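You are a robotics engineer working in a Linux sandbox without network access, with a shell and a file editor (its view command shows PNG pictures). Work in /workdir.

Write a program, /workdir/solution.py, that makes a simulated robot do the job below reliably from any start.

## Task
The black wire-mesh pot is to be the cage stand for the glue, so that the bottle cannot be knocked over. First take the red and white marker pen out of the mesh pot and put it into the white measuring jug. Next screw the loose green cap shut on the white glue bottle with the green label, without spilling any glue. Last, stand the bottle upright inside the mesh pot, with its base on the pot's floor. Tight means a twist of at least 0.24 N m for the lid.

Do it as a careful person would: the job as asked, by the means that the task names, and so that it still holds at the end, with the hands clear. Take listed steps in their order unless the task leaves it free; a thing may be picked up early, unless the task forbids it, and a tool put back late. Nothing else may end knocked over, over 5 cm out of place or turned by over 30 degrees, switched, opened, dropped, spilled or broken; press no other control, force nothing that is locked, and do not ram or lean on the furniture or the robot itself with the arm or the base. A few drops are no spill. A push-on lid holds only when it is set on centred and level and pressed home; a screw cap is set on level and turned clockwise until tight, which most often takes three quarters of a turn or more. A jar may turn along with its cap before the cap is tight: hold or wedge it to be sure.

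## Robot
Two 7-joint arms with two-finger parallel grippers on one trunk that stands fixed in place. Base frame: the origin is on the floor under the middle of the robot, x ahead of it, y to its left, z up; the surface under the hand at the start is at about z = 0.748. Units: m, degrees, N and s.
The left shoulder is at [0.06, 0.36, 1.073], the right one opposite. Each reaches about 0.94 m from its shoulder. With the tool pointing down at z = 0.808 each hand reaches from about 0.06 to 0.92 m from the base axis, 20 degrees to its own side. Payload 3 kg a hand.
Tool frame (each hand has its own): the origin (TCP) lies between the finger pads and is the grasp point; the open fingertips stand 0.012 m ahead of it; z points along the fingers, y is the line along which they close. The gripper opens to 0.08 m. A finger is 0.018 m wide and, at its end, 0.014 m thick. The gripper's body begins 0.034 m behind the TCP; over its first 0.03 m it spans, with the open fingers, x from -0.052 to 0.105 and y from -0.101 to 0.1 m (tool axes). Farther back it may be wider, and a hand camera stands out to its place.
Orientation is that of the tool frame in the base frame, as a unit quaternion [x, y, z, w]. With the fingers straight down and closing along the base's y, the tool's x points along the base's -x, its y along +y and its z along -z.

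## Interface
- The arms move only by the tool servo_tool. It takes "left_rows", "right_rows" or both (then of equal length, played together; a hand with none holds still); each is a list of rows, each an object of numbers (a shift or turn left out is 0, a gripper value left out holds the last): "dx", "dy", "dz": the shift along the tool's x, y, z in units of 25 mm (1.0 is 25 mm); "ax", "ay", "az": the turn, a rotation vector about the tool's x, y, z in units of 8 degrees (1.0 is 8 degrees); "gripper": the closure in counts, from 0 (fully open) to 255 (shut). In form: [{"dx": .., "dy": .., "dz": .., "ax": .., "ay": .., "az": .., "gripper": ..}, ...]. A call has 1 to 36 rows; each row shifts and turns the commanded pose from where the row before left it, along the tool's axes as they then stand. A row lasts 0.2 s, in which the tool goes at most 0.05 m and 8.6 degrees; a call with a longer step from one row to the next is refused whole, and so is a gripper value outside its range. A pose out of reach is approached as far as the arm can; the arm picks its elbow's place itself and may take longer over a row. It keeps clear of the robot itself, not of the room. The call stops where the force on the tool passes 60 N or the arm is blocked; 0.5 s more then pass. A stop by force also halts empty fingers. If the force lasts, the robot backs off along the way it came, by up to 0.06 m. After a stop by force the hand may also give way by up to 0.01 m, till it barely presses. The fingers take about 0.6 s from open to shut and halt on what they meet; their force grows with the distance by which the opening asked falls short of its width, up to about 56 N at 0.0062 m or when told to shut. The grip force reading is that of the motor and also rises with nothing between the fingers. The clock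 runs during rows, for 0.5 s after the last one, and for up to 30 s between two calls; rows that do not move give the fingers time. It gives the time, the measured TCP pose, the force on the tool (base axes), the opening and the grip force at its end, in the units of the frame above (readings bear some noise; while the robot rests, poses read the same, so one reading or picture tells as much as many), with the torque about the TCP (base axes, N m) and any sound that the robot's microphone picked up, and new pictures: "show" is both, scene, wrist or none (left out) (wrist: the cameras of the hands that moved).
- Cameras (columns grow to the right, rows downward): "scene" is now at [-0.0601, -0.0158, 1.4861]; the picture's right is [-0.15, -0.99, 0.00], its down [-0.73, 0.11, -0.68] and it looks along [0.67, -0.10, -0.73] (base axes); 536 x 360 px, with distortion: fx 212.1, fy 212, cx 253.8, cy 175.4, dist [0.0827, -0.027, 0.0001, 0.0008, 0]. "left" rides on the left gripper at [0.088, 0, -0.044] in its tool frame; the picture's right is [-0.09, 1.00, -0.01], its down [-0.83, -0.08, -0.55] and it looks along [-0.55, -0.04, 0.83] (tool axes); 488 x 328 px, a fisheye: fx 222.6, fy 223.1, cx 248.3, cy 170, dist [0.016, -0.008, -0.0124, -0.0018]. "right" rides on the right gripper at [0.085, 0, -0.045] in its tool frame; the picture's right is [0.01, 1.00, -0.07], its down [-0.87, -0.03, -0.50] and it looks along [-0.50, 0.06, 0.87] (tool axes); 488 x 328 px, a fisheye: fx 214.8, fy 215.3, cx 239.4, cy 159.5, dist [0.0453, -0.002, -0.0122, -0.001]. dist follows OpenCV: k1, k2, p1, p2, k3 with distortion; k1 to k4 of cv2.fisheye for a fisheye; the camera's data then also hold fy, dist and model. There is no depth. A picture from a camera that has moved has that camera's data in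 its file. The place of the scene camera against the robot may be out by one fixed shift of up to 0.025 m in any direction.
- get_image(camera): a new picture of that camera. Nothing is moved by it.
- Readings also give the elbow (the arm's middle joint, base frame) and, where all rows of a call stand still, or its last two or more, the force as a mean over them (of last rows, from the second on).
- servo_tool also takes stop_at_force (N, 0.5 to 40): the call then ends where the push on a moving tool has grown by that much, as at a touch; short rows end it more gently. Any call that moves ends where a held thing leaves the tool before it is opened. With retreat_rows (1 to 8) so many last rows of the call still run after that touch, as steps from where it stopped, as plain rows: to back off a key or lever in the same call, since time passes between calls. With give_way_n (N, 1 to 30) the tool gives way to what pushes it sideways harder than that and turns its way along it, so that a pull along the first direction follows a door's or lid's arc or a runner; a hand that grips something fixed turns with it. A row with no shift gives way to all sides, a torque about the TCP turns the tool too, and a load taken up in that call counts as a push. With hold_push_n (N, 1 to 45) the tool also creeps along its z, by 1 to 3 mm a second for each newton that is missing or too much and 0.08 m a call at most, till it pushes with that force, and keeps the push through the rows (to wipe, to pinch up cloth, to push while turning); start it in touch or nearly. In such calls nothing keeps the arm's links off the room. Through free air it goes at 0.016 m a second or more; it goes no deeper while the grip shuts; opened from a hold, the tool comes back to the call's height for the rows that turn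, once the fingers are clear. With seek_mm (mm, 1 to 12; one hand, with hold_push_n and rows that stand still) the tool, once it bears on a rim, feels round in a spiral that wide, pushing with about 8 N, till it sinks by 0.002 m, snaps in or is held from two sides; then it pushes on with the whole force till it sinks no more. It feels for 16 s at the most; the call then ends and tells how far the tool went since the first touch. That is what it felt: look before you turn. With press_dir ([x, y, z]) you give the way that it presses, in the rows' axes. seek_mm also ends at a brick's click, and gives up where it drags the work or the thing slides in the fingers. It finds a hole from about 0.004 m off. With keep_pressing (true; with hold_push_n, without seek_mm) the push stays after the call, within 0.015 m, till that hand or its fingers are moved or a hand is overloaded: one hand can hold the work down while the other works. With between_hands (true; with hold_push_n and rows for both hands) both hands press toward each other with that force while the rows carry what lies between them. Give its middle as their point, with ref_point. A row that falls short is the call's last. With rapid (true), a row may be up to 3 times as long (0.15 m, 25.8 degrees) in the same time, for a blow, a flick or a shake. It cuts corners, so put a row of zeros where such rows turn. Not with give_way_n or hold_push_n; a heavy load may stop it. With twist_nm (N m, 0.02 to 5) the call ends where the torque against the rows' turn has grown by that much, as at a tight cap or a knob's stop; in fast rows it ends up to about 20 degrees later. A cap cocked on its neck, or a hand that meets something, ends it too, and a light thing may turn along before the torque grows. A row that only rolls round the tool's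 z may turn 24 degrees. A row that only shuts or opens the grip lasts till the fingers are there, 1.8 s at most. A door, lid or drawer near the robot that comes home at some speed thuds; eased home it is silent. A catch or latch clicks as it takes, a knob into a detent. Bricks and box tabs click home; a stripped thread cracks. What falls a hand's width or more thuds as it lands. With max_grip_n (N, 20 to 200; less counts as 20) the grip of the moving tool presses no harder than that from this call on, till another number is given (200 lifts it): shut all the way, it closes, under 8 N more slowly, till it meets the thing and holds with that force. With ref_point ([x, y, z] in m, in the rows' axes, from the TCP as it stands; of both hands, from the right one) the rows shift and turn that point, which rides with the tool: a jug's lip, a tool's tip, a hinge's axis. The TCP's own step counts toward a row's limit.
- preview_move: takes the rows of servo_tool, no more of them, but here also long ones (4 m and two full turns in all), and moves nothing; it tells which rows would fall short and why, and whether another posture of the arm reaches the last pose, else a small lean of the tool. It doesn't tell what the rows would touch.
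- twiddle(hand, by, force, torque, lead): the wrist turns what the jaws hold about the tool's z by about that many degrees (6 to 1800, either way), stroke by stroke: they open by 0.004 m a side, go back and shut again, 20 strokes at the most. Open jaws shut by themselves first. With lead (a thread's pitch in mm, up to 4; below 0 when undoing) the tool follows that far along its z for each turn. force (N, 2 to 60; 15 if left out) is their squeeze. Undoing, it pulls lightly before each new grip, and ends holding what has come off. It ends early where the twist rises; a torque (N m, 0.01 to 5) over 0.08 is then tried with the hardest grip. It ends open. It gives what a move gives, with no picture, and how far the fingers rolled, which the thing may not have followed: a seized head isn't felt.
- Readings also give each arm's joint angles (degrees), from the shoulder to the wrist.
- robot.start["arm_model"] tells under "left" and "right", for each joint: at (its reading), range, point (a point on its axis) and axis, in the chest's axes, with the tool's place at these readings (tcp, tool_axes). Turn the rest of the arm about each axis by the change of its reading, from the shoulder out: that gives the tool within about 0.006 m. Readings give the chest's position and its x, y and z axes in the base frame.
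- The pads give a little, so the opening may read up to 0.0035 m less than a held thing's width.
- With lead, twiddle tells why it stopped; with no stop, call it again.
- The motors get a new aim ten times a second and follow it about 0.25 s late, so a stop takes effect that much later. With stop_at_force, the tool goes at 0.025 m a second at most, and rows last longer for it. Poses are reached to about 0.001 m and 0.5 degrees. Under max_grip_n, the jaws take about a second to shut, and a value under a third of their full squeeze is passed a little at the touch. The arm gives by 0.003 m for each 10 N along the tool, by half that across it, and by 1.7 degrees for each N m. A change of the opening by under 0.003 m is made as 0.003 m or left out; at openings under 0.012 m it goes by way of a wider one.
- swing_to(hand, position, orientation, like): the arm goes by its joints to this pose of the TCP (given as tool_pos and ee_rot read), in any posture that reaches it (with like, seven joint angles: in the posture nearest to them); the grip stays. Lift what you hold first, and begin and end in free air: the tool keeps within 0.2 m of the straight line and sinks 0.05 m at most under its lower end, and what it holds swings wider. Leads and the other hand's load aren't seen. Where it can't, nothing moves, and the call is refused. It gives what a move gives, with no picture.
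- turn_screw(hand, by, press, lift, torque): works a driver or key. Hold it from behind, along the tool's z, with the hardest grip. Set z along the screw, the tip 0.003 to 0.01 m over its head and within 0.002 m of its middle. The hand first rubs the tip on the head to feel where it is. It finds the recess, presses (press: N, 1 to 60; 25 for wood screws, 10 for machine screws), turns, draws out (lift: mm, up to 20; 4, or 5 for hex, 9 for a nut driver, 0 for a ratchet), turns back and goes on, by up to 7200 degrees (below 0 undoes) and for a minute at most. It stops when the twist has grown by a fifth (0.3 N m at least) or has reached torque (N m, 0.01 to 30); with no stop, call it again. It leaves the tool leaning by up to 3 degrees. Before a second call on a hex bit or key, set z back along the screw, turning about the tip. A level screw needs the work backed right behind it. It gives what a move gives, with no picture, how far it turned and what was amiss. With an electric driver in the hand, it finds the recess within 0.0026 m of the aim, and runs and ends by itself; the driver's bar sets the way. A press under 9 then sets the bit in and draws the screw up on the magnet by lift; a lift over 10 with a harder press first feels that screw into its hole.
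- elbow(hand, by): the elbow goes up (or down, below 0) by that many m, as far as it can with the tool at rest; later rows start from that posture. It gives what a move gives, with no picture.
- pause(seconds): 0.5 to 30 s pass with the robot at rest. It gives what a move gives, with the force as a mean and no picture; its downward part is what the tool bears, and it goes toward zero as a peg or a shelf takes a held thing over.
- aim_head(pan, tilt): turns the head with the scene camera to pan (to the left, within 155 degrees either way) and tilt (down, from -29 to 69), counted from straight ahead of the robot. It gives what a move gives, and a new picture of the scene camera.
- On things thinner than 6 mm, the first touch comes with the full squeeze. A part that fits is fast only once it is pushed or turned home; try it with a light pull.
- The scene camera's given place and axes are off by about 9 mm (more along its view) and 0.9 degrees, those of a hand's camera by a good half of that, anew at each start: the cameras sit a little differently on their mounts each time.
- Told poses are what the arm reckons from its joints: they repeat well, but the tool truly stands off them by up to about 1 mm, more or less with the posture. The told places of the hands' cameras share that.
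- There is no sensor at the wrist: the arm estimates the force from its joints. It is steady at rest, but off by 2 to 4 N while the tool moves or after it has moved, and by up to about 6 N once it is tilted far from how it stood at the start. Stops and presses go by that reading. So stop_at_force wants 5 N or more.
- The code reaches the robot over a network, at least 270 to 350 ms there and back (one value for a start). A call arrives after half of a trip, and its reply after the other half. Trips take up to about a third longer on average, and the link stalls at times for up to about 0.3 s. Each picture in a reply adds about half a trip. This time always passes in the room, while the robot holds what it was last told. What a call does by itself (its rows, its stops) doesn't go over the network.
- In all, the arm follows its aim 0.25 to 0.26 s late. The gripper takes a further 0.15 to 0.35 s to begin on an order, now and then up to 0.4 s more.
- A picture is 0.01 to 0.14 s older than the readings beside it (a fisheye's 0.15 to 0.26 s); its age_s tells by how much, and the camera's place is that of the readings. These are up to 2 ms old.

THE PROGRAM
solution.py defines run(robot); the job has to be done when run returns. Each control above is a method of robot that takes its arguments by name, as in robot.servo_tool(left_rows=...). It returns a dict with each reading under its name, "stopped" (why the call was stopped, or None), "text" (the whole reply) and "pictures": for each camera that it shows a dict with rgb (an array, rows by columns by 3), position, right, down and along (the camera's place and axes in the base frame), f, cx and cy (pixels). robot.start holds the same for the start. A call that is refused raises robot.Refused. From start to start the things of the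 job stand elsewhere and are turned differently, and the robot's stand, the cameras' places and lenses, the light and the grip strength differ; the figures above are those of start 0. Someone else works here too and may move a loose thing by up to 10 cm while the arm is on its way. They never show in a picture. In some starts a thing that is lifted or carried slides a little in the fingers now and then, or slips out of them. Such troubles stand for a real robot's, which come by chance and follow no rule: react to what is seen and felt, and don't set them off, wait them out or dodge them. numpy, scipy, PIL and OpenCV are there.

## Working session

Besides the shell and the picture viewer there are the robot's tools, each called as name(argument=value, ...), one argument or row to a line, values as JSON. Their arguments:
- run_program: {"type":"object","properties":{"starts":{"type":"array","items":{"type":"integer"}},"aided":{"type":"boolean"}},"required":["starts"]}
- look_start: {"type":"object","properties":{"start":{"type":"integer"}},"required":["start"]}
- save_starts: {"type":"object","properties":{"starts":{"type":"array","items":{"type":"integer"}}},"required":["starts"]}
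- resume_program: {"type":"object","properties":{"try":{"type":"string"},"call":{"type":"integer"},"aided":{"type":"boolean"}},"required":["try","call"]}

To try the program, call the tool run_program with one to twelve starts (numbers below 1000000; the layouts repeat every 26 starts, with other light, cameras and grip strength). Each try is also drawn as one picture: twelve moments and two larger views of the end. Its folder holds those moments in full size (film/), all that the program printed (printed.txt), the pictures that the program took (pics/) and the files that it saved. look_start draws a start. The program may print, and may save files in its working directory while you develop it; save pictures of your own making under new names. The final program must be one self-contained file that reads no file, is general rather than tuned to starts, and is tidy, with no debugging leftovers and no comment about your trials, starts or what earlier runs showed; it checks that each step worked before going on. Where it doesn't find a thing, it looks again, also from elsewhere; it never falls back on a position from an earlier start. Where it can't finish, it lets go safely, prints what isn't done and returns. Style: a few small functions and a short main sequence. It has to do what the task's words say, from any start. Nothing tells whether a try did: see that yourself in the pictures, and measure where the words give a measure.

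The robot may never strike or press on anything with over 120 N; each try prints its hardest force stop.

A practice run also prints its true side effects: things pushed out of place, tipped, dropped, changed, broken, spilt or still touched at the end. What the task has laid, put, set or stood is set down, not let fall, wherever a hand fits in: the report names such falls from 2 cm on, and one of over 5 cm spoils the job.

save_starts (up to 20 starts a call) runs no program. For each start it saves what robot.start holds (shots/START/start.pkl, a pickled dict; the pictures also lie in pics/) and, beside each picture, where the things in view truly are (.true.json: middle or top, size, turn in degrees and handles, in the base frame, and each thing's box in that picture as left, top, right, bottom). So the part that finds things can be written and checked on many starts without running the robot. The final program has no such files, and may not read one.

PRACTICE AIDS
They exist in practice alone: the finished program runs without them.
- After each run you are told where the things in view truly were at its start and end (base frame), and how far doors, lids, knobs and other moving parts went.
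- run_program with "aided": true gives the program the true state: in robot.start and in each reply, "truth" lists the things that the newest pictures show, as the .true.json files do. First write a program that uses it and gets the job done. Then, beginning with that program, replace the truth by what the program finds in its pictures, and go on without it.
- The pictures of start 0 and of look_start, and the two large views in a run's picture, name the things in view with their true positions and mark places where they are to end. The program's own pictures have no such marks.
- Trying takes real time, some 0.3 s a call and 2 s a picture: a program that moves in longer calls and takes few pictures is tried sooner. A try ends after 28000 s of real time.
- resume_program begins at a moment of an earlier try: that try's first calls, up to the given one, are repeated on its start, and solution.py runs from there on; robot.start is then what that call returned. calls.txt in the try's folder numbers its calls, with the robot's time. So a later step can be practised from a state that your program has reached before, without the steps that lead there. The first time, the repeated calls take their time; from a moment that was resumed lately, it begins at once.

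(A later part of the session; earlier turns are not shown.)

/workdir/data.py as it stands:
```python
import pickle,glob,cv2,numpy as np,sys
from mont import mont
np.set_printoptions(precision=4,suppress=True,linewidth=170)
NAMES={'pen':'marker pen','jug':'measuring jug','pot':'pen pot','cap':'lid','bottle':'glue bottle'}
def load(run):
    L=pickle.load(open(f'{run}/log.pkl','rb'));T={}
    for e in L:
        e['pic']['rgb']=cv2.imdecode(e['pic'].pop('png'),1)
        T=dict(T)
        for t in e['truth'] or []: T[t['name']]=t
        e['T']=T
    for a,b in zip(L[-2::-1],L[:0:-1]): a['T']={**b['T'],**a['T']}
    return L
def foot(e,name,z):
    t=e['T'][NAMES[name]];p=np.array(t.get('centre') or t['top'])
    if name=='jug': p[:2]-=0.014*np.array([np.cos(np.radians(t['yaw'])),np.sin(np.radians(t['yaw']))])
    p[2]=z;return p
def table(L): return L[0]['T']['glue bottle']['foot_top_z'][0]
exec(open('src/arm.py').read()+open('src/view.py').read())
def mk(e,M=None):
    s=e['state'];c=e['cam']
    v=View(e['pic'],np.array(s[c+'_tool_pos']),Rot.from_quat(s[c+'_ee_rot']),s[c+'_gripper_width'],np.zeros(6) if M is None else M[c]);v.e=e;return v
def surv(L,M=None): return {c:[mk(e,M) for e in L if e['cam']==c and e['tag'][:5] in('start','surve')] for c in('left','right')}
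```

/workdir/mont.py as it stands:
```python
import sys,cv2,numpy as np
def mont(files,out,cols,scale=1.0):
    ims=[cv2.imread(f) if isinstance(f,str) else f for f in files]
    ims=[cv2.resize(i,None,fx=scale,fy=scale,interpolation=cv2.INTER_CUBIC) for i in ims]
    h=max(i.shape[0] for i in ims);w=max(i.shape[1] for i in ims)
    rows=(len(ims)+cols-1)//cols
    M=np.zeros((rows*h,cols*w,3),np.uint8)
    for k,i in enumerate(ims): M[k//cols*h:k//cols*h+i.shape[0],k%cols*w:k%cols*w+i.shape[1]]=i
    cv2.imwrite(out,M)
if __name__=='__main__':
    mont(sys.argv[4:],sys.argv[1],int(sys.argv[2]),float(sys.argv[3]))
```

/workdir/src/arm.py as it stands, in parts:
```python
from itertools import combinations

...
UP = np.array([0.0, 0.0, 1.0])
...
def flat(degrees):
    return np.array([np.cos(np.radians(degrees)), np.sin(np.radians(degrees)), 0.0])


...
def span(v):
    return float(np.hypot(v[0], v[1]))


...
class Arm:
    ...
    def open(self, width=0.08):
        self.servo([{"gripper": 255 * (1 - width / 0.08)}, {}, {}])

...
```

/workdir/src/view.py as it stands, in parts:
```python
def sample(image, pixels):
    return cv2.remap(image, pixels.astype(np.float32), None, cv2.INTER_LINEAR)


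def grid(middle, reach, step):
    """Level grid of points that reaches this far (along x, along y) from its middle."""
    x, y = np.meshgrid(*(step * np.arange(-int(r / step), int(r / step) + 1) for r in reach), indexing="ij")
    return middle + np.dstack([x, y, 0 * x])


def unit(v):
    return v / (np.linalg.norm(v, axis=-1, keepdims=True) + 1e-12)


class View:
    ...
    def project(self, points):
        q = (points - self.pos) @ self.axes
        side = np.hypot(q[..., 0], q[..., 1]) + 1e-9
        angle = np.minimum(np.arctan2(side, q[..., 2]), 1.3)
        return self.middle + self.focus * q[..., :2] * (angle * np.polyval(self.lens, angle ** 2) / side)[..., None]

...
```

View /workdir/v/a.png

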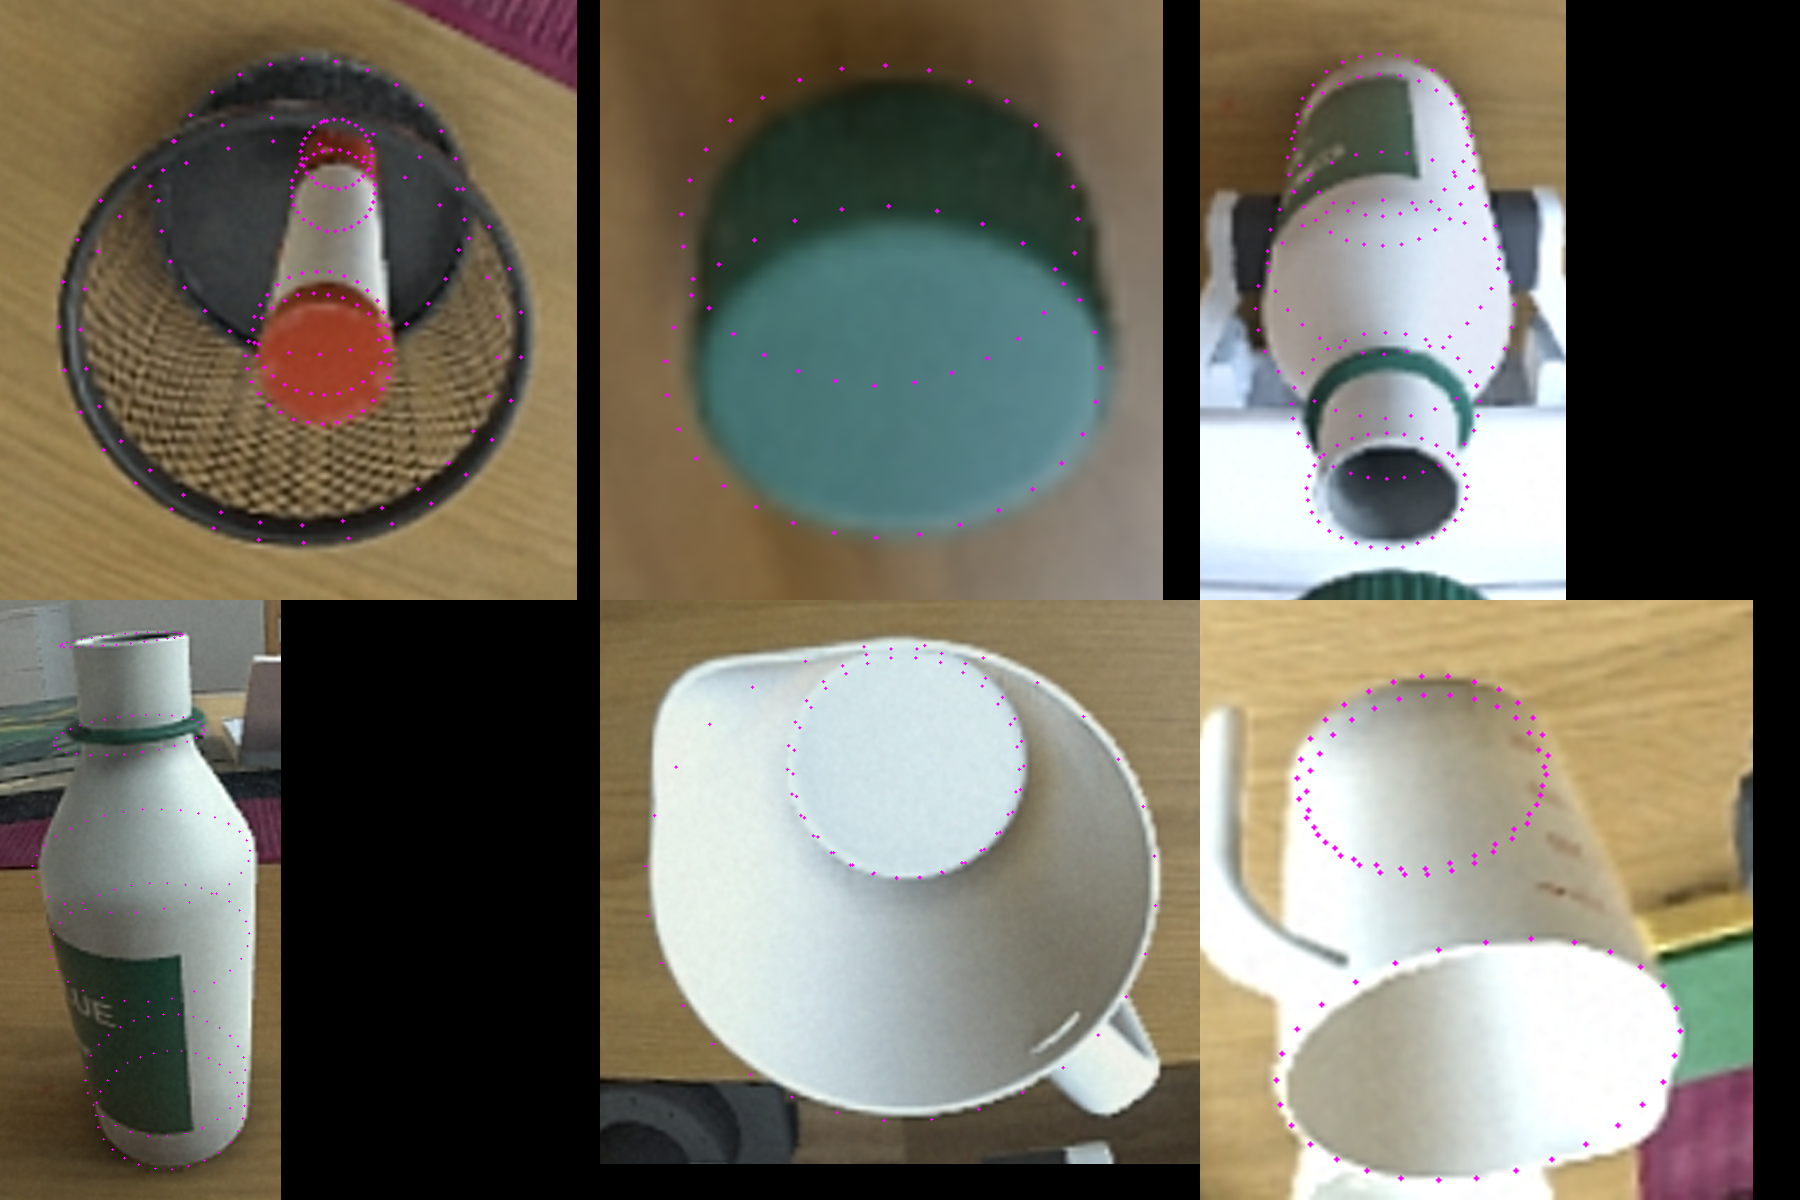

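```bash
cd /workdir; cat > src/shape.py <<'E'


# A thing is known by its edges: where they lie round its axis, and what the inner side looks like against the outer.
WHITE, DARK, GREEN, RED = np.array([[-0.3, 0, 1], [-0.5, -0.25, 0], [-1, 1, 0], [1, -1, 0]])
OUT, IN, ABOVE, BELOW = (1, 0), (-1, 0), (0, 1), (0, -1)
SIDES, NEAR, FAR, ROUND = (-90, 90), range(-60, 61, 30), range(90, 271, 30), range(0, 360, 30)


class Shape:
    """Edges are (height, radius, where the outer side is, degrees round from the camera, inner colour)."""

    def __init__(self, length, radius, edges):
        self.length, self.radius = length, radius
        table = np.array([[h, r, *way, *flat(a)[:2], *colour] for h, r, way, angles, colour in edges for a in angles], np.float32)
        self.h, self.r, self.dr, self.dh, self.cos, self.sin = table[:, :6].T
        self.colour = table[:, 6:]

    def match(self, views, feet, axes, gap):
        """How well (-1 to 1) the views show the edges, for each of these poses."""
        total, seen = np.zeros(len(feet)), np.full(len(feet), 0.1)
        feet, axes = feet.astype(np.float32), np.broadcast_to(axes, feet.shape).astype(np.float32)
        for view in views:
            sight = view.pos - feet - axes * self.length / 2
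            distance = np.linalg.norm(sight, axis=1)
            near = np.flatnonzero((np.hypot(sight[:, 0], sight[:, 1]) < 0.42) & (sight @ view.axes[:, 2] < -0.5 * distance))
            for k in np.array_split(near, len(near) // 2000 + 1) if len(near) else []:
                across = unit(np.cross(axes[k], sight[k]))
                frame = np.stack([np.cross(across, axes[k]), across, axes[k]], 1)
                edge = feet[k, None] + np.c_[self.r * self.cos, self.r * self.sin, self.h] @ frame
                step = np.c_[self.dr * self.cos, self.dr * self.sin, self.dh] @ frame
                step *= np.maximum(gap, 0.004 * distance[k])[:, None, None]
                inner, outer = (sample(view.colour, view.project(edge + s * step)) for s in (-1, 1))
                weight = inner[..., 3] * outer[..., 3] * (0.35 / distance[k, None]) ** 2
                total[k] += (weight * np.tanh(((inner - outer)[..., :3] * self.colour).sum(2) / 0.15)).mean(1)
                seen[k] += weight.mean(1)
        return total / seen

    def settle(self, views, foot, axis, free):
        """The best pose near this one; `free` weighs the search's shift in z and the axis's turn."""
        random = np.random.default_rng(0)
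        middle = foot + axis * self.length / 2
        for spread in (0.003, 0.002, 0.0013, 0.0008, 0.0005, 0.0003):
            middles = middle + random.normal(0, spread, (150, 3)) * [1, 1, free[0]]
            axes = unit(axis + random.normal(0, 2 * spread / self.length, (150, 3)) * [free[1], free[1], 0])
            scores = self.match(views, middles - axes * self.length / 2, axes, spread)
            best = np.argsort(-scores)[:8]
            middle, axis = middles[best].mean(0), unit(axes[best].mean(0))
        foot = middle - axis * self.length / 2
        return Pose(self.match(views, foot[None], axis, 0.0015)[0], foot, axis, self)

    def find(self, views, feet, axes=UP, free=(0, 0), tries=4):
        """The best pose, from a search that begins at the most promising of these."""
        feet = feet.reshape(-1, 3)
        axes = np.broadcast_to(axes, feet.shape)
        scores = self.match(views, feet, axes, 0.003)
        found = []
        for _ in range(tries):
            k = np.argmax(scores)
            found.append(self.settle(views, feet[k], axes[k], free))
            scores[np.linalg.norm(feet - feet[k], axis=1) < 0.015] = -1
        self.dbg=found
        return max(found, key=lambda pose: pose.score)


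Pose = namedtuple("Pose", "score foot axis shape")

PEN = Shape(0.135, 0.009, [
    *[(h, 0.009, OUT, SIDES, RED) for h in (0.01, 0.022, 0.035)],
    *[(h, 0.0087, OUT, SIDES, WHITE) for h in (0.055, 0.07, 0.085, 0.1, 0.11, 0.12)],
    (0.044, 0.009, ABOVE, (-40, 0, 40), RED), (0.127, 0.0085, BELOW, NEAR, RED), (0.1345, 0.0083, OUT, FAR, RED)])
POT = Shape(0.098, 0.04, [
    (0.096, 0.0402, OUT, ROUND, DARK), (0.096, 0.0362, IN, ROUND, DARK), (0.003, 0.04, OUT, ROUND, DARK)])
JUG = Shape(0.145, 0.06, [
    *[(h, 0.0475 + 0.08 * h, OUT, SIDES, WHITE) for h in (0.03, 0.07, 0.11)],
    (0.145, 0.0595, OUT, range(60, 301, 15), WHITE), (0.001, 0.0475, OUT, NEAR, WHITE)])
BODY = [*[(h, 0.024, OUT, SIDES, WHITE) for h in (0.008, 0.078, 0.086, 0.094)], (0.003, 0.0235, OUT, NEAR, WHITE),
        (0.1205, 0.014, OUT, range(-90, 91, 30), GREEN)]
BOTTLE = Shape(0.138, 0.024, BODY + [
    (0.122, 0.0112, IN, NEAR, GREEN), (0.138, 0.0098, OUT, ROUND, DARK), (0.133, 0.0112, OUT, SIDES, WHITE)])
SHUT_BOTTLE = Shape(0.142, 0.024, BODY + [(0.142, 0.014, OUT, range(90, 271, 20), GREEN), (0.133, 0.014, OUT, SIDES, GREEN)])
CAP = Shape(0.016, 0.014, [
    (0.016, 0.014, OUT, range(90, 271, 20), GREEN), (0.008, 0.014, OUT, SIDES, GREEN), (0, 0.014, OUT, range(-80, 81, 20), GREEN)])
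E
sed -i 's/^from itertools/from collections import namedtuple\nfrom itertools/' src/arm.py
sed -i "s#open('src/view.py').read())#open('src/view.py').read()+open('src/shape.py').read())#" data.py
cat > t5.py <<'E'
from data import *
import time
for run in sys.argv[1:]:
    L=load(run);M=pickle.load(open('cal/'+run.split('/')[1],'rb'));S=surv(L,M);V=S['left']+S['right'];z=M['z'];e=S['left'][-1].e
    out=run[5:];t=time.time()
    for n,sh,dz,st in(('jug',JUG,0,.006),('pot',POT,0,.005),('bottle',BOTTLE,0,.005),('cap',CAP,0,.005),('pen',PEN,0.004,.005)):
        p=sh.find(V,grid(np.array([0.75,-0.1,z+dz]),(0.3,0.7),st),free=(1,0))
        other=max([q.score for q in sh.dbg if span(q.foot-p.foot)>0.01]+[0])
        out+=f" | {n} {p.score:.2f}/{other:.2f} "+' '.join(f'{x:.1f}' for x in (p.foot-foot(e,n,table(L)+dz))*1000)
    print(out,round(time.time()-t))
E
python3 t5.py runs/01[12]_*
```

```text
011_start0 | jug 0.49/0.47 1.5 -0.2 1.4 | pot 0.48/0.40 -0.6 1.2 -2.9 | bottle 0.68/0.52 -0.6 -0.2 -0.5 | cap 0.81/0.77 385.4 147.5 6.1 | pen 0.85/0.45 -0.5 -1.1 0.4 6
011_start1 | jug 0.48/0.45 -0.3 -0.4 1.8 | pot 0.44/0.40 -1.1 0.3 -3.0 | bottle 0.65/0.36 -0.1 -0.6 -0.4 | cap 0.89/0.65 -0.2 -0.6 1.2 | pen 0.75/0.43 -1.3 -0.7 -1.3 5
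012_start10 | jug 0.51/0.46 1.2 -0.9 1.8 | pot 0.44/0.43 0.6 -1.5 -3.5 | bottle 0.73/0.41 0.3 -1.2 -0.9 | cap 0.85/0.52 1.1 -1.0 1.4 | pen 0.70/0.37 -1.4 -1.5 0.1 5
012_start2 | jug 0.44/0.36 -0.4 -3.1 2.3 | pot 0.50/0.28 -0.4 1.4 -2.6 | bottle 0.53/0.50 393.3 -83.8 -0.1 | cap 0.79/0.64 -0.5 0.4 1.1 | pen 0.61/0.35 -0.9 1.1 -0.6 5
012_start26 | jug 0.52/0.51 1.8 -0.1 0.6 | pot 0.44/0.40 1.0 1.8 -2.5 | bottle 0.66/0.46 0.9 -0.2 -0.2 | cap 0.78/0.71 0.8 -0.3 1.5 | pen 0.80/0.42 0.7 -0.9 -0.1 5
012_start3 | jug 0.42/0.36 335.9 380.9 4.9 | pot 0.60/0.47 1.1 -1.0 -1.9 | bottle 0.51/0.42 0.2 -0.9 0.3 | cap 0.73/0.60 0.6 -1.3 0.9 | pen 0.73/0.41 1.5 1.2 0.2 5
012_start4 | jug 0.50/0.43 372.4 166.9 -0.7 | pot 0.60/0.35 -0.8 1.9 -2.3 | bottle 0.75/0.43 0.9 1.2 0.1 | cap 0.81/0.81 0.4 1.1 1.7 | pen 0.59/0.43 -1.5 -0.2 -1.0 5
012_start5 | jug 0.53/0.45 390.8 407.9 2.2 | pot 0.56/0.40 -0.8 0.6 -2.0 | bottle 0.69/0.37 0.7 -0.4 0.5 | cap 0.81/0.62 0.8 -1.2 1.7 | pen 0.77/0.49 0.6 0.5 -0.6 5
012_start6 | jug 0.50/0.43 0.3 -2.5 2.6 | pot 0.59/0.52 -1.4 -0.7 -1.6 | bottle 0.72/0.63 -0.4 -1.9 0.5 | cap 0.87/0.56 -0.3 -1.3 2.8 | pen 0.75/0.42 -1.9 -2.2 0.9 4
012_start8 | jug 0.50/0.40 -0.3 -0.9 3.8 | pot 0.49/0.32 -0.4 0.0 -1.8 | bottle 0.57/0.41 -0.2 -1.0 -0.4 | cap 0.87/0.60 0.6 -0.8 1.3 | pen 0.69/0.32 0.9 0.4 -0.1 4
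```

```bash
cd /workdir; cat > t6.py <<'E'
from data import *
import json
D={}
def probe(sh,v,f,n,gap=0.002):
    sight=v.pos-f-UP*sh.length/2
    if span(sight)>0.42: return
    across=unit(np.cross(UP,sight));fr=np.stack([np.cross(across,UP),across,UP])
    edge=f+np.c_[sh.r*sh.cos,sh.r*sh.sin,sh.h]@fr;step=np.c_[sh.dr*sh.cos,sh.dr*sh.sin,sh.dh]@fr*gap
    med=np.median(v.colour[...,:3].mean(2)[v.colour[...,3]>0])
    i,o=(sample(v.colour,v.project(edge+s*step)[None])[0] for s in(-1,1))
    for a,b,c in zip(i,o,sh.colour):
        if a[3]*b[3]>0.99:
            k=[nm for nm,x in zip('WDGR',(WHITE,DARK,GREEN,RED)) if np.allclose(x,c)][0]
            F=lambda a:[a[:3].mean()-med,a[0]-a[1],a[1]-a[2]]
            D.setdefault((n,k,np.linalg.norm(sight)<0.25),[]).append(F(a)+F(b)+[np.linalg.norm((a-b)[:3])])
for run in sys.argv[1:]:
    L=load(run);M=pickle.load(open('cal/'+run.split('/')[1],'rb'));z=M['z']
    for e in L:
        if e['cam']=='scene' or not(e['tag'][:5] in('start','surve') or 'hover' in e['tag']):continue
        v=mk(e,M)
        for n,sh,dz in(('jug',JUG,0),('pot',POT,0),('bottle',BOTTLE,0),('cap',CAP,0),('pen',PEN,0.004)):
            t=e['T'][NAMES[n]]
            if n in('pen','cap','bottle') and (abs(t['foot_top_z'][1]-z-dz-sh.length)>0.002):continue
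            if n=='bottle' and e['T']['lid']['centre'][2]>z+0.1: continue
            if n=='pen' and span(foot(e,n,0)-foot(e,'pot',0))>0.05: continue
            probe(sh,v,foot(e,n,z+dz),n)
for k in sorted(D):
    P=np.percentile(D[k],[10,50,90],axis=0).T
    print(k,len(D[k]),' | '.join(' '.join(f'{x:.2f}' for x in p) for p in P))
E
python3 t6.py runs/01[12]_*
```

```text
('bottle', 'D', np.False_) 1059 -0.49 -0.04 0.36 | -0.07 0.01 0.08 | -0.06 -0.00 0.07 | -0.04 0.26 0.60 | -0.03 0.06 0.16 | -0.04 0.04 0.16 | 0.20 0.63 1.51
('bottle', 'D', np.True_) 168 -0.90 -0.25 0.21 | -0.10 -0.02 0.05 | -0.08 -0.00 0.06 | -0.16 0.27 0.69 | -0.02 0.06 0.17 | -0.03 0.06 0.22 | 0.30 1.03 2.56
('bottle', 'G', np.False_) 1094 -0.39 -0.04 0.38 | -0.22 -0.06 0.05 | -0.05 0.02 0.12 | -0.12 0.26 0.71 | -0.09 0.01 0.13 | -0.05 0.02 0.14 | 0.18 0.58 1.23
('bottle', 'G', np.True_) 168 -0.50 -0.21 0.21 | -0.43 -0.20 0.00 | -0.05 0.04 0.13 | 0.02 0.39 0.77 | -0.06 0.01 0.13 | -0.05 0.03 0.14 | 0.36 1.18 1.66
('bottle', 'W', np.False_) 1492 -0.15 0.31 0.69 | -0.03 0.05 0.15 | -0.02 0.05 0.16 | -0.33 0.03 0.37 | 0.05 0.15 0.24 | 0.03 0.16 0.30 | 0.15 0.49 1.08
('bottle', 'W', np.True_) 255 -0.30 0.27 0.78 | -0.04 0.05 0.14 | -0.03 0.08 0.19 | -0.54 -0.08 0.27 | 0.04 0.17 0.26 | 0.03 0.22 0.37 | 0.24 0.71 1.32
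('cap', 'G', np.False_) 1995 -0.69 -0.23 0.02 | -0.28 -0.08 0.06 | 0.01 0.13 0.27 | -0.39 -0.11 0.11 | 0.06 0.17 0.26 | 0.09 0.25 0.39 | 0.23 0.41 0.80
('cap', 'G', np.True_) 273 -0.89 -0.29 -0.05 | -0.41 -0.21 0.04 | -0.03 0.09 0.26 | -0.51 -0.17 0.01 | 0.11 0.24 0.34 | 0.10 0.25 0.42 | 0.41 0.62 1.04
('jug', 'W', np.False_) 2148 0.03 0.51 0.83 | -0.09 -0.00 0.09 | -0.04 0.01 0.13 | 0.02 0.36 0.74 | -0.07 0.04 0.14 | -0.03 0.06 0.20 | 0.03 0.26 1.07
('pen', 'R', np.False_) 1550 -0.85 -0.23 0.31 | 0.19 0.51 0.76 | -0.08 0.02 0.19 | -0.78 -0.19 0.49 | 0.06 0.21 0.52 | -0.08 0.02 0.20 | 0.14 0.42 1.01
('pen', 'R', np.True_) 378 -0.76 -0.21 0.13 | 0.11 0.63 0.81 | -0.04 0.07 0.24 | -0.74 -0.22 0.27 | 0.01 0.17 0.45 | -0.03 0.07 0.27 | 0.14 0.48 1.11
('pen', 'W', np.False_) 889 -0.10 0.21 0.67 | -0.04 0.06 0.17 | -0.03 0.02 0.11 | -0.53 -0.06 0.29 | -0.01 0.11 0.21 | -0.06 0.08 0.23 | 0.14 0.62 1.41
('pen', 'W', np.True_) 216 -0.12 0.31 0.60 | -0.05 0.05 0.28 | -0.02 0.05 0.15 | -0.60 -0.14 0.19 | -0.06 0.10 0.20 | -0.04 0.14 0.32 | 0.31 0.78 1.63
('pot', 'D', np.False_) 4422 -0.86 -0.45 0.07 | -0.05 0.06 0.20 | -0.09 0.01 0.16 | -0.83 -0.25 0.27 | -0.02 0.11 0.24 | -0.07 0.07 0.26 | 0.12 0.48 1.16
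('pot', 'D', np.True_) 748 -0.89 -0.52 -0.08 | -0.06 0.02 0.14 | -0.08 0.00 0.13 | -0.79 -0.26 0.21 | -0.03 0.11 0.22 | -0.05 0.11 0.33 | 0.14 0.55 1.46
```

```bash
cd /workdir; ls; cat src/arm.py; cat src/aided.py; cat src/rec.py
```

```text
base.py
cal
data.py
info.py
mont.py
pics
runs
shots
solution.py
src
start0
t1.py
t2.py
t3.py
t4.py
t5.py
t6.py
v
from collections import namedtuple
from itertools import combinations

import numpy as np
import cv2
from scipy.optimize import least_squares
from scipy.spatial.transform import Rotation as Rot

UP = np.array([0.0, 0.0, 1.0])


class Trouble(Exception):
    """A step did not work out."""


def flat(degrees):
    return np.array([np.cos(np.radians(degrees)), np.sin(np.radians(degrees)), 0.0])


def bearing(v):
    return float(np.degrees(np.arctan2(v[1], v[0])))


def span(v):
    return float(np.hypot(v[0], v[1]))


def attitude(heading, lean=0.0, roll=180.0):
    return Rot.from_euler("ZYZ", [heading, 180.0 - lean, roll], degrees=True)


def off_segment(p, a, b):
    p, a, b = p[:2], a[:2], b[:2]
    t = np.clip((p - a) @ (b - a) / max((b - a) @ (b - a), 1e-9), 0, 1)
    return span(p - a - t * (b - a))


class Arm:
    def __init__(self, robot, side):
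        self.robot, self.side, self.reply = robot, side, robot.start
        self.shoulder = np.add(robot.start["arm_model"][side]["point"][0], robot.start["chest position"])

    pos = property(lambda self: np.array(self.reply[self.side + "_tool_pos"]))
    rot = property(lambda self: Rot.from_quat(self.reply[self.side + "_ee_rot"]))
    width = property(lambda self: self.reply[self.side + "_gripper_width"])

    def servo(self, rows, **options):
        for i in range(0, len(rows), 36):
            self.reply = self.robot.servo_tool(**{self.side + "_rows": rows[i:i + 36]}, **options)
            if self.reply["stopped"]:
                break
        return self.reply["stopped"]

    def line(self, pos, rot=None, step=0.04, turn=8.0, **options):
        shift = pos - self.pos
        spin = np.zeros(3) if rot is None else (self.rot.inv() * rot).as_rotvec(degrees=True)
        n = int(max(np.linalg.norm(shift) / step, np.linalg.norm(spin) / turn)) + 1
        rows = []
        for i in range(n):
            local = (self.rot * Rot.from_rotvec(spin * i / n, degrees=True)).inv().apply(shift / n)
            rows.append(dict(zip(("dx", "dy", "dz", "ax", "ay", "az"), np.r_[local / 0.025, spin / n / 8].tolist())))
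        return self.servo(rows + [{}, {}], **options)

    def move(self, pos, rot=None, **options):
        rot = self.rot if rot is None else rot
        for _ in range(2):
            stopped = self.line(pos, rot, **options)
            if stopped:
                raise Trouble(f"the {self.side} hand {stopped}")
            if np.linalg.norm(pos - self.pos) < 0.0015:
                return
        if np.linalg.norm(pos - self.pos) > 0.005:
            raise Trouble(f"the {self.side} hand does not reach {np.round(pos, 3)}")

    def touch(self, pos, force=5.0):
        return self.line(pos, step=0.003, stop_at_force=force)

    def open(self, width=0.08):
        self.servo([{"gripper": 255 * (1 - width / 0.08)}, {}, {}])

    def shut(self, force):
        self.servo([{"gripper": 255}, {}, {}], max_grip_n=force)
        return self.width

    def swing(self, pos, rot, like):
        self.reply = self.robot.swing_to(hand=self.side, position=pos.tolist(), orientation=rot.as_quat().tolist(), like=like)

    def heading(self, pos):
        return bearing(pos - self.shoulder)

    def lean_for(self, pos):
        for lean in range(0, 60, 2):
            c, s = flat(lean)[:2]
            out = span(pos - self.shoulder) - 0.207 * s - 0.088 * c
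            if np.hypot(out, pos[2] + 0.207 * c - 0.088 * s - self.shoulder[2]) < 0.70:
                break
        return lean

def true_foot(name,z):
    t=REC.T[{'pen':'marker pen','jug':'measuring jug','pot':'pen pot','cap':'lid','bottle':'glue bottle'}[name]]
    p=np.array(t.get('centre') or t['top'])
    if name=='jug': p=p-0.014*flat(t['yaw'])
    p[2]=z
    return p
class World:
    def __init__(s,robot):
        s.robot=robot;s.left=Arm(robot,'left');s.right=Arm(robot,'right')
        s.z=REC.T['glue bottle']['foot_top_z'][0]
    def look(s,arm): s.robot.get_image(camera=arm.side)
    def at(s,n): return true_foot(n,s.z)
    def park(s,arm):
        if arm.pos[2]<s.z+0.24: arm.move(np.r_[arm.pos[:2],s.z+0.25])
        arm.move(np.array([0.5,arm.shoulder[1]*1.2,s.z+0.33]),attitude(0,0,180))
def survey(w):
    for arm,(a,b) in((w.right,(-0.42,-0.12)),(w.left,(0.33,0.08))):
        if arm is w.right: w.left.move(np.array([0.5,0.4,w.z+0.36]))
        for x,y,z,h,l,r in[(0.55,a,0.33,0,-15,0),(0.52,b,0.33,0,10,0),(0.68,a,0.32,0,0,90),(0.74,b,0.30,0,10,165),(0.72,a,0.30,0,28,180)]:
            arm.move(np.array([x,y,w.z+z]),attitude(h,l,r*np.sign(a)));w.look(arm)
        w.park(arm)
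def hover(w,arm,name,heights,att):
    for h in heights:
        for i in range(3):
            p=w.at(name)
            arm.move(p+h*UP,att(p),step=0.025);w.look(arm)
            if span(w.at(name)-p)<0.004: break
            print('MOVED',name,p,w.at(name),'at hover',h)
    return w.at(name)
def carry(w,name,dest,grip_h,lift,force):
    goal=w.at(dest) if isinstance(dest,str) else dest
    src=w.at(name)
    def need(a): return max(a.lean_for(p+h*UP) for p in(src,goal) for h in(grip_h,grip_h+max(lift,0.1)))
    arm=min((w.right,w.left),key=lambda a:(need(a),span(src-a.shoulder)+span(goal-a.shoulder)));lean=need(arm)
    print('carry',name,arm.side,lean)
    att=lambda p:attitude(arm.heading(p)+10,lean)
    arm.open()
    src=hover(w,arm,name,(0.24,0.18),att)
    arm.move(src+grip_h*UP,att(src),step=0.005,stop_at_force=6);w.look(arm)
    wd=arm.shut(force);
    arm.move(src+(grip_h+lift)*UP,step=0.02);w.look(arm)
    if isinstance(dest,str): goal=hover(w,arm,dest,(grip_h+lift,),att)
    else: arm.move(goal+(grip_h+lift)*UP,att(goal),step=0.015);w.look(arm)
    if lift>0.03:
        arm.move(goal+(grip_h+0.03)*UP,step=0.005,stop_at_force=6);w.look(arm)
    print('touch',bool(arm.touch(goal+(grip_h-0.01)*UP)),round(arm.pos[2]-w.z-grip_h,4))
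    arm.open(wd+0.02)
    arm.move(goal+0.19*UP,step=0.015);w.look(arm)
    arm.move(goal+0.25*UP);w.look(arm)
    w.park(arm)
def plan_hold(w):
    b,c,pot,jug=[w.at(n) for n in('bottle','cap','pot','jug')]
    best=None
    for dx in np.arange(-0.3,0.31,0.02):
        for dy in np.arange(-0.3,0.41,0.02):
            p=b+[dx,dy,0]
            if p[0]<min(b[0],c[0]-0.03)-1e-6 or w.left.lean_for(p+0.2*UP)>0 or span(p-c)<0.11: continue
            if span(p-b)>0.01 and (off_segment(pot,b,p)<0.085 or off_segment(c,b,p)<0.055 or off_segment(jug,b,p)<0.16): continue
            for d in(35,45,55,28):
                h=w.right.heading(p)-d
                if np.linalg.norm(p-0.207*flat(h)+0.15*UP-w.right.shoulder)>0.68: continue
                a,e=p-0.04*flat(h),p-0.3*flat(h)
                if off_segment(pot,a,e)<0.165 or off_segment(jug,a,e)<0.28: continue
                cost=span(p-b)+abs(d-35)*0.0005
                if best is None or cost<best[0]: best=(cost,p,h)
    return best[1:]
def cap(w):
    L,R=w.left,w.right
    p,h=plan_hold(w);print('hold',np.round(p-w.at('bottle'),2),round(h))
    if span(p-w.at('bottle'))>0.01: carry(w,'bottle',p,0.134,0.008,20)
    b=w.at('bottle');c=w.at('cap')
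    roll=150
    if span(c-b)<0.16:
        roll=(-bearing(b-c)+60)%360-60
        roll=float(np.clip(roll,10,195))
    
    att=lambda p:attitude(0,0,roll)
    L.open(0.05)
    c=hover(w,L,'cap',(0.2,0.07),att)
    L.move(c+0.025*UP,step=0.015)
    L.touch(c)
    L.move(np.r_[c[:2],L.pos[2]+0.003]);w.look(L)
    L.shut(30);w.look(L)
    wait=b+0.22*flat(h+90)+0.2*UP
    L.move(c+0.2*UP,step=0.025);L.move(wait,attitude(h,0,150),step=0.025);w.look(L)
    H=attitude(h,87);ax=H.apply(UP)
    R.open()
    R.swing(b+0.3*UP-0.08*ax,H,[45,25,0,110,-125,60,-30]);w.look(R)
    b=w.at('bottle')
    R.move(b+0.12*UP-0.08*ax);w.look(R)
    b=w.at('bottle')
    R.move(b+0.06*UP-0.07*ax,step=0.005,stop_at_force=8);w.look(R)
    b=w.at('bottle')
    R.move(b+0.06*UP-0.003*ax,step=0.005,stop_at_force=8)
    R.shut(40);w.look(R)
    b=hover(w,L,'bottle',(0.22,0.178),lambda p:attitude(h))
    L.move(b+0.16*UP,step=0.005);w.look(L)
    L.touch(b+0.135*UP);print('first touch',L.pos-b)
    if L.pos[2]-w.z>0.149:
        L.servo([{}]*3,hold_push_n=8,seek_mm=4);print('seek',L.pos-b)
    w.look(L);seat=L.pos
    n=9;total=0
    for s in range(14):
        r0=L.rot
        st=L.servo([{'az':0.5}]*n,hold_push_n=5,twist_nm=0.35)
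        total+=(r0.inv()*L.rot).as_rotvec(degrees=True)[2]
        if st: break
        L.open(0.036);L.move(seat-total/360*0.004*UP,attitude(h+36));L.shut(30);n=18
    print('turned',total,L.pos-seat)
    L.open(0.036);L.move(seat-total/360*0.004*UP,attitude(h+10));L.shut(45)
    m0=np.array([L.reply['left_moment'][2],-L.reply['right_moment'][2]])
    for i in range(12):
        L.servo([{'az':1/8},{},{}]);m=np.array([L.reply['left_moment'][2],-L.reply['right_moment'][2]])-m0
        if m.mean()>0.5: break
    print('twist',i,m)
    L.open(0.045);w.look(L);L.move(b+0.2*UP,step=0.015);w.look(L);w.park(L)
    R.open();R.move(b+0.06*UP-0.08*ax,step=0.015);w.look(R);R.move(b+0.3*UP-0.08*ax)
    R.swing(np.array([0.5,-0.3,w.z+0.35]),attitude(0,0,170),[5,0,0,120,0,60,-170])
def attempt(w,f,*a):
    for k in range(3):
        try: return f(w,*a)
        except Trouble as e:
            arm=w.left if 'left hand' in str(e) else w.right
            print('TROUBLE',REC.n,e,arm.reply.get('heard'),arm.pos-w.z*UP)
            w.look(arm);arm.move(np.r_[arm.pos[:2],w.z+0.3]);arm.open();w.look(arm)
            T=[REC.T[n] for n in('lid','glue bottle','marker pen')]
            print([(t['centre'],t['tilt']) for t in T])
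            if T[0]['tilt']>10 or T[1]['tilt']>10 or T[2]['tilt']<85 or w.right.pos[2]<w.z+0.1: raise
def run(robot):
    w=World(robot)
    survey(w)
    try:
        attempt(w,carry,'pen','jug',0.130,0.17,20)
        attempt(w,cap)
        attempt(w,carry,'bottle','pot',0.135,0.125,40)
    except Trouble as e:
        print('GIVE UP')

import pickle, traceback, time
class Recorder:
    def __init__(s, robot):
        s._r=robot; s.start=robot.start; s.Refused=robot.Refused; s.log=[]; s.last=robot.start; s.n=0; s.T={}
        s.trace=open('trace.txt','w'); s.note(robot.start,'start')
    def note(s,r,tag):
        for t in r.get('truth') or []:
            s.T[t['name']]=t
        for c,p in (r.get('pictures') or {}).items():
            q=dict(p); q['png']=cv2.imencode('.png',q.pop('rgb'))[1]
            s.log.append(dict(n=s.n,tag=tag,cam=c,pic=q,truth=r.get('truth'),state={k:v for k,v in s.last.items() if k not in('pictures','text','truth')}))
    def __getattr__(s,name):
        def f(**k):
            tag='/'.join(fr.name for fr in traceback.extract_stack()[:-1] if 'solution' in fr.filename and fr.name not in ('run','job'))
            r=getattr(s._r,name)(**k); s.n+=1
            if 'time_s' in r:
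                s.last=r
                h=k.get('hand') or ('left' if 'left_rows' in k else 'right')
                o={a:b for a,b in k.items() if not a.endswith('rows') and a not in('position','orientation','like','hand')}
                print(s.n,r['time_s'],tag,h,o,r[h+'_tool_pos'],'w',r[h+'_gripper_width'],r[h+'_grip_force'],'F',r[h+'_contact_force'],'Mz',r['left_moment'][2],r['right_moment'][2],'q',[round(x) for x in r[h+'_joint angles']],[l[:110] for l in r['text'].split('\n') if not l.startswith(('left','right','chest','head','time'))],file=s.trace,flush=True)
            s.note(r,tag)
            if r.get('truth'):
                print(s.n,tag,'   T',[(t['name'][:4],t['centre'],t['yaw'],t['tilt']) for t in r['truth'] if 'centre' in t and t['name'] in('lid','glue bottle','marker pen','pen pot','measuring jug')],file=s.trace,flush=True)
            return r
        return f
job=run
def run(robot):
    global REC
    REC=Recorder(robot)
    try: job(REC)
    finally: pickle.dump(REC.log,open('log.pkl','wb'))
```

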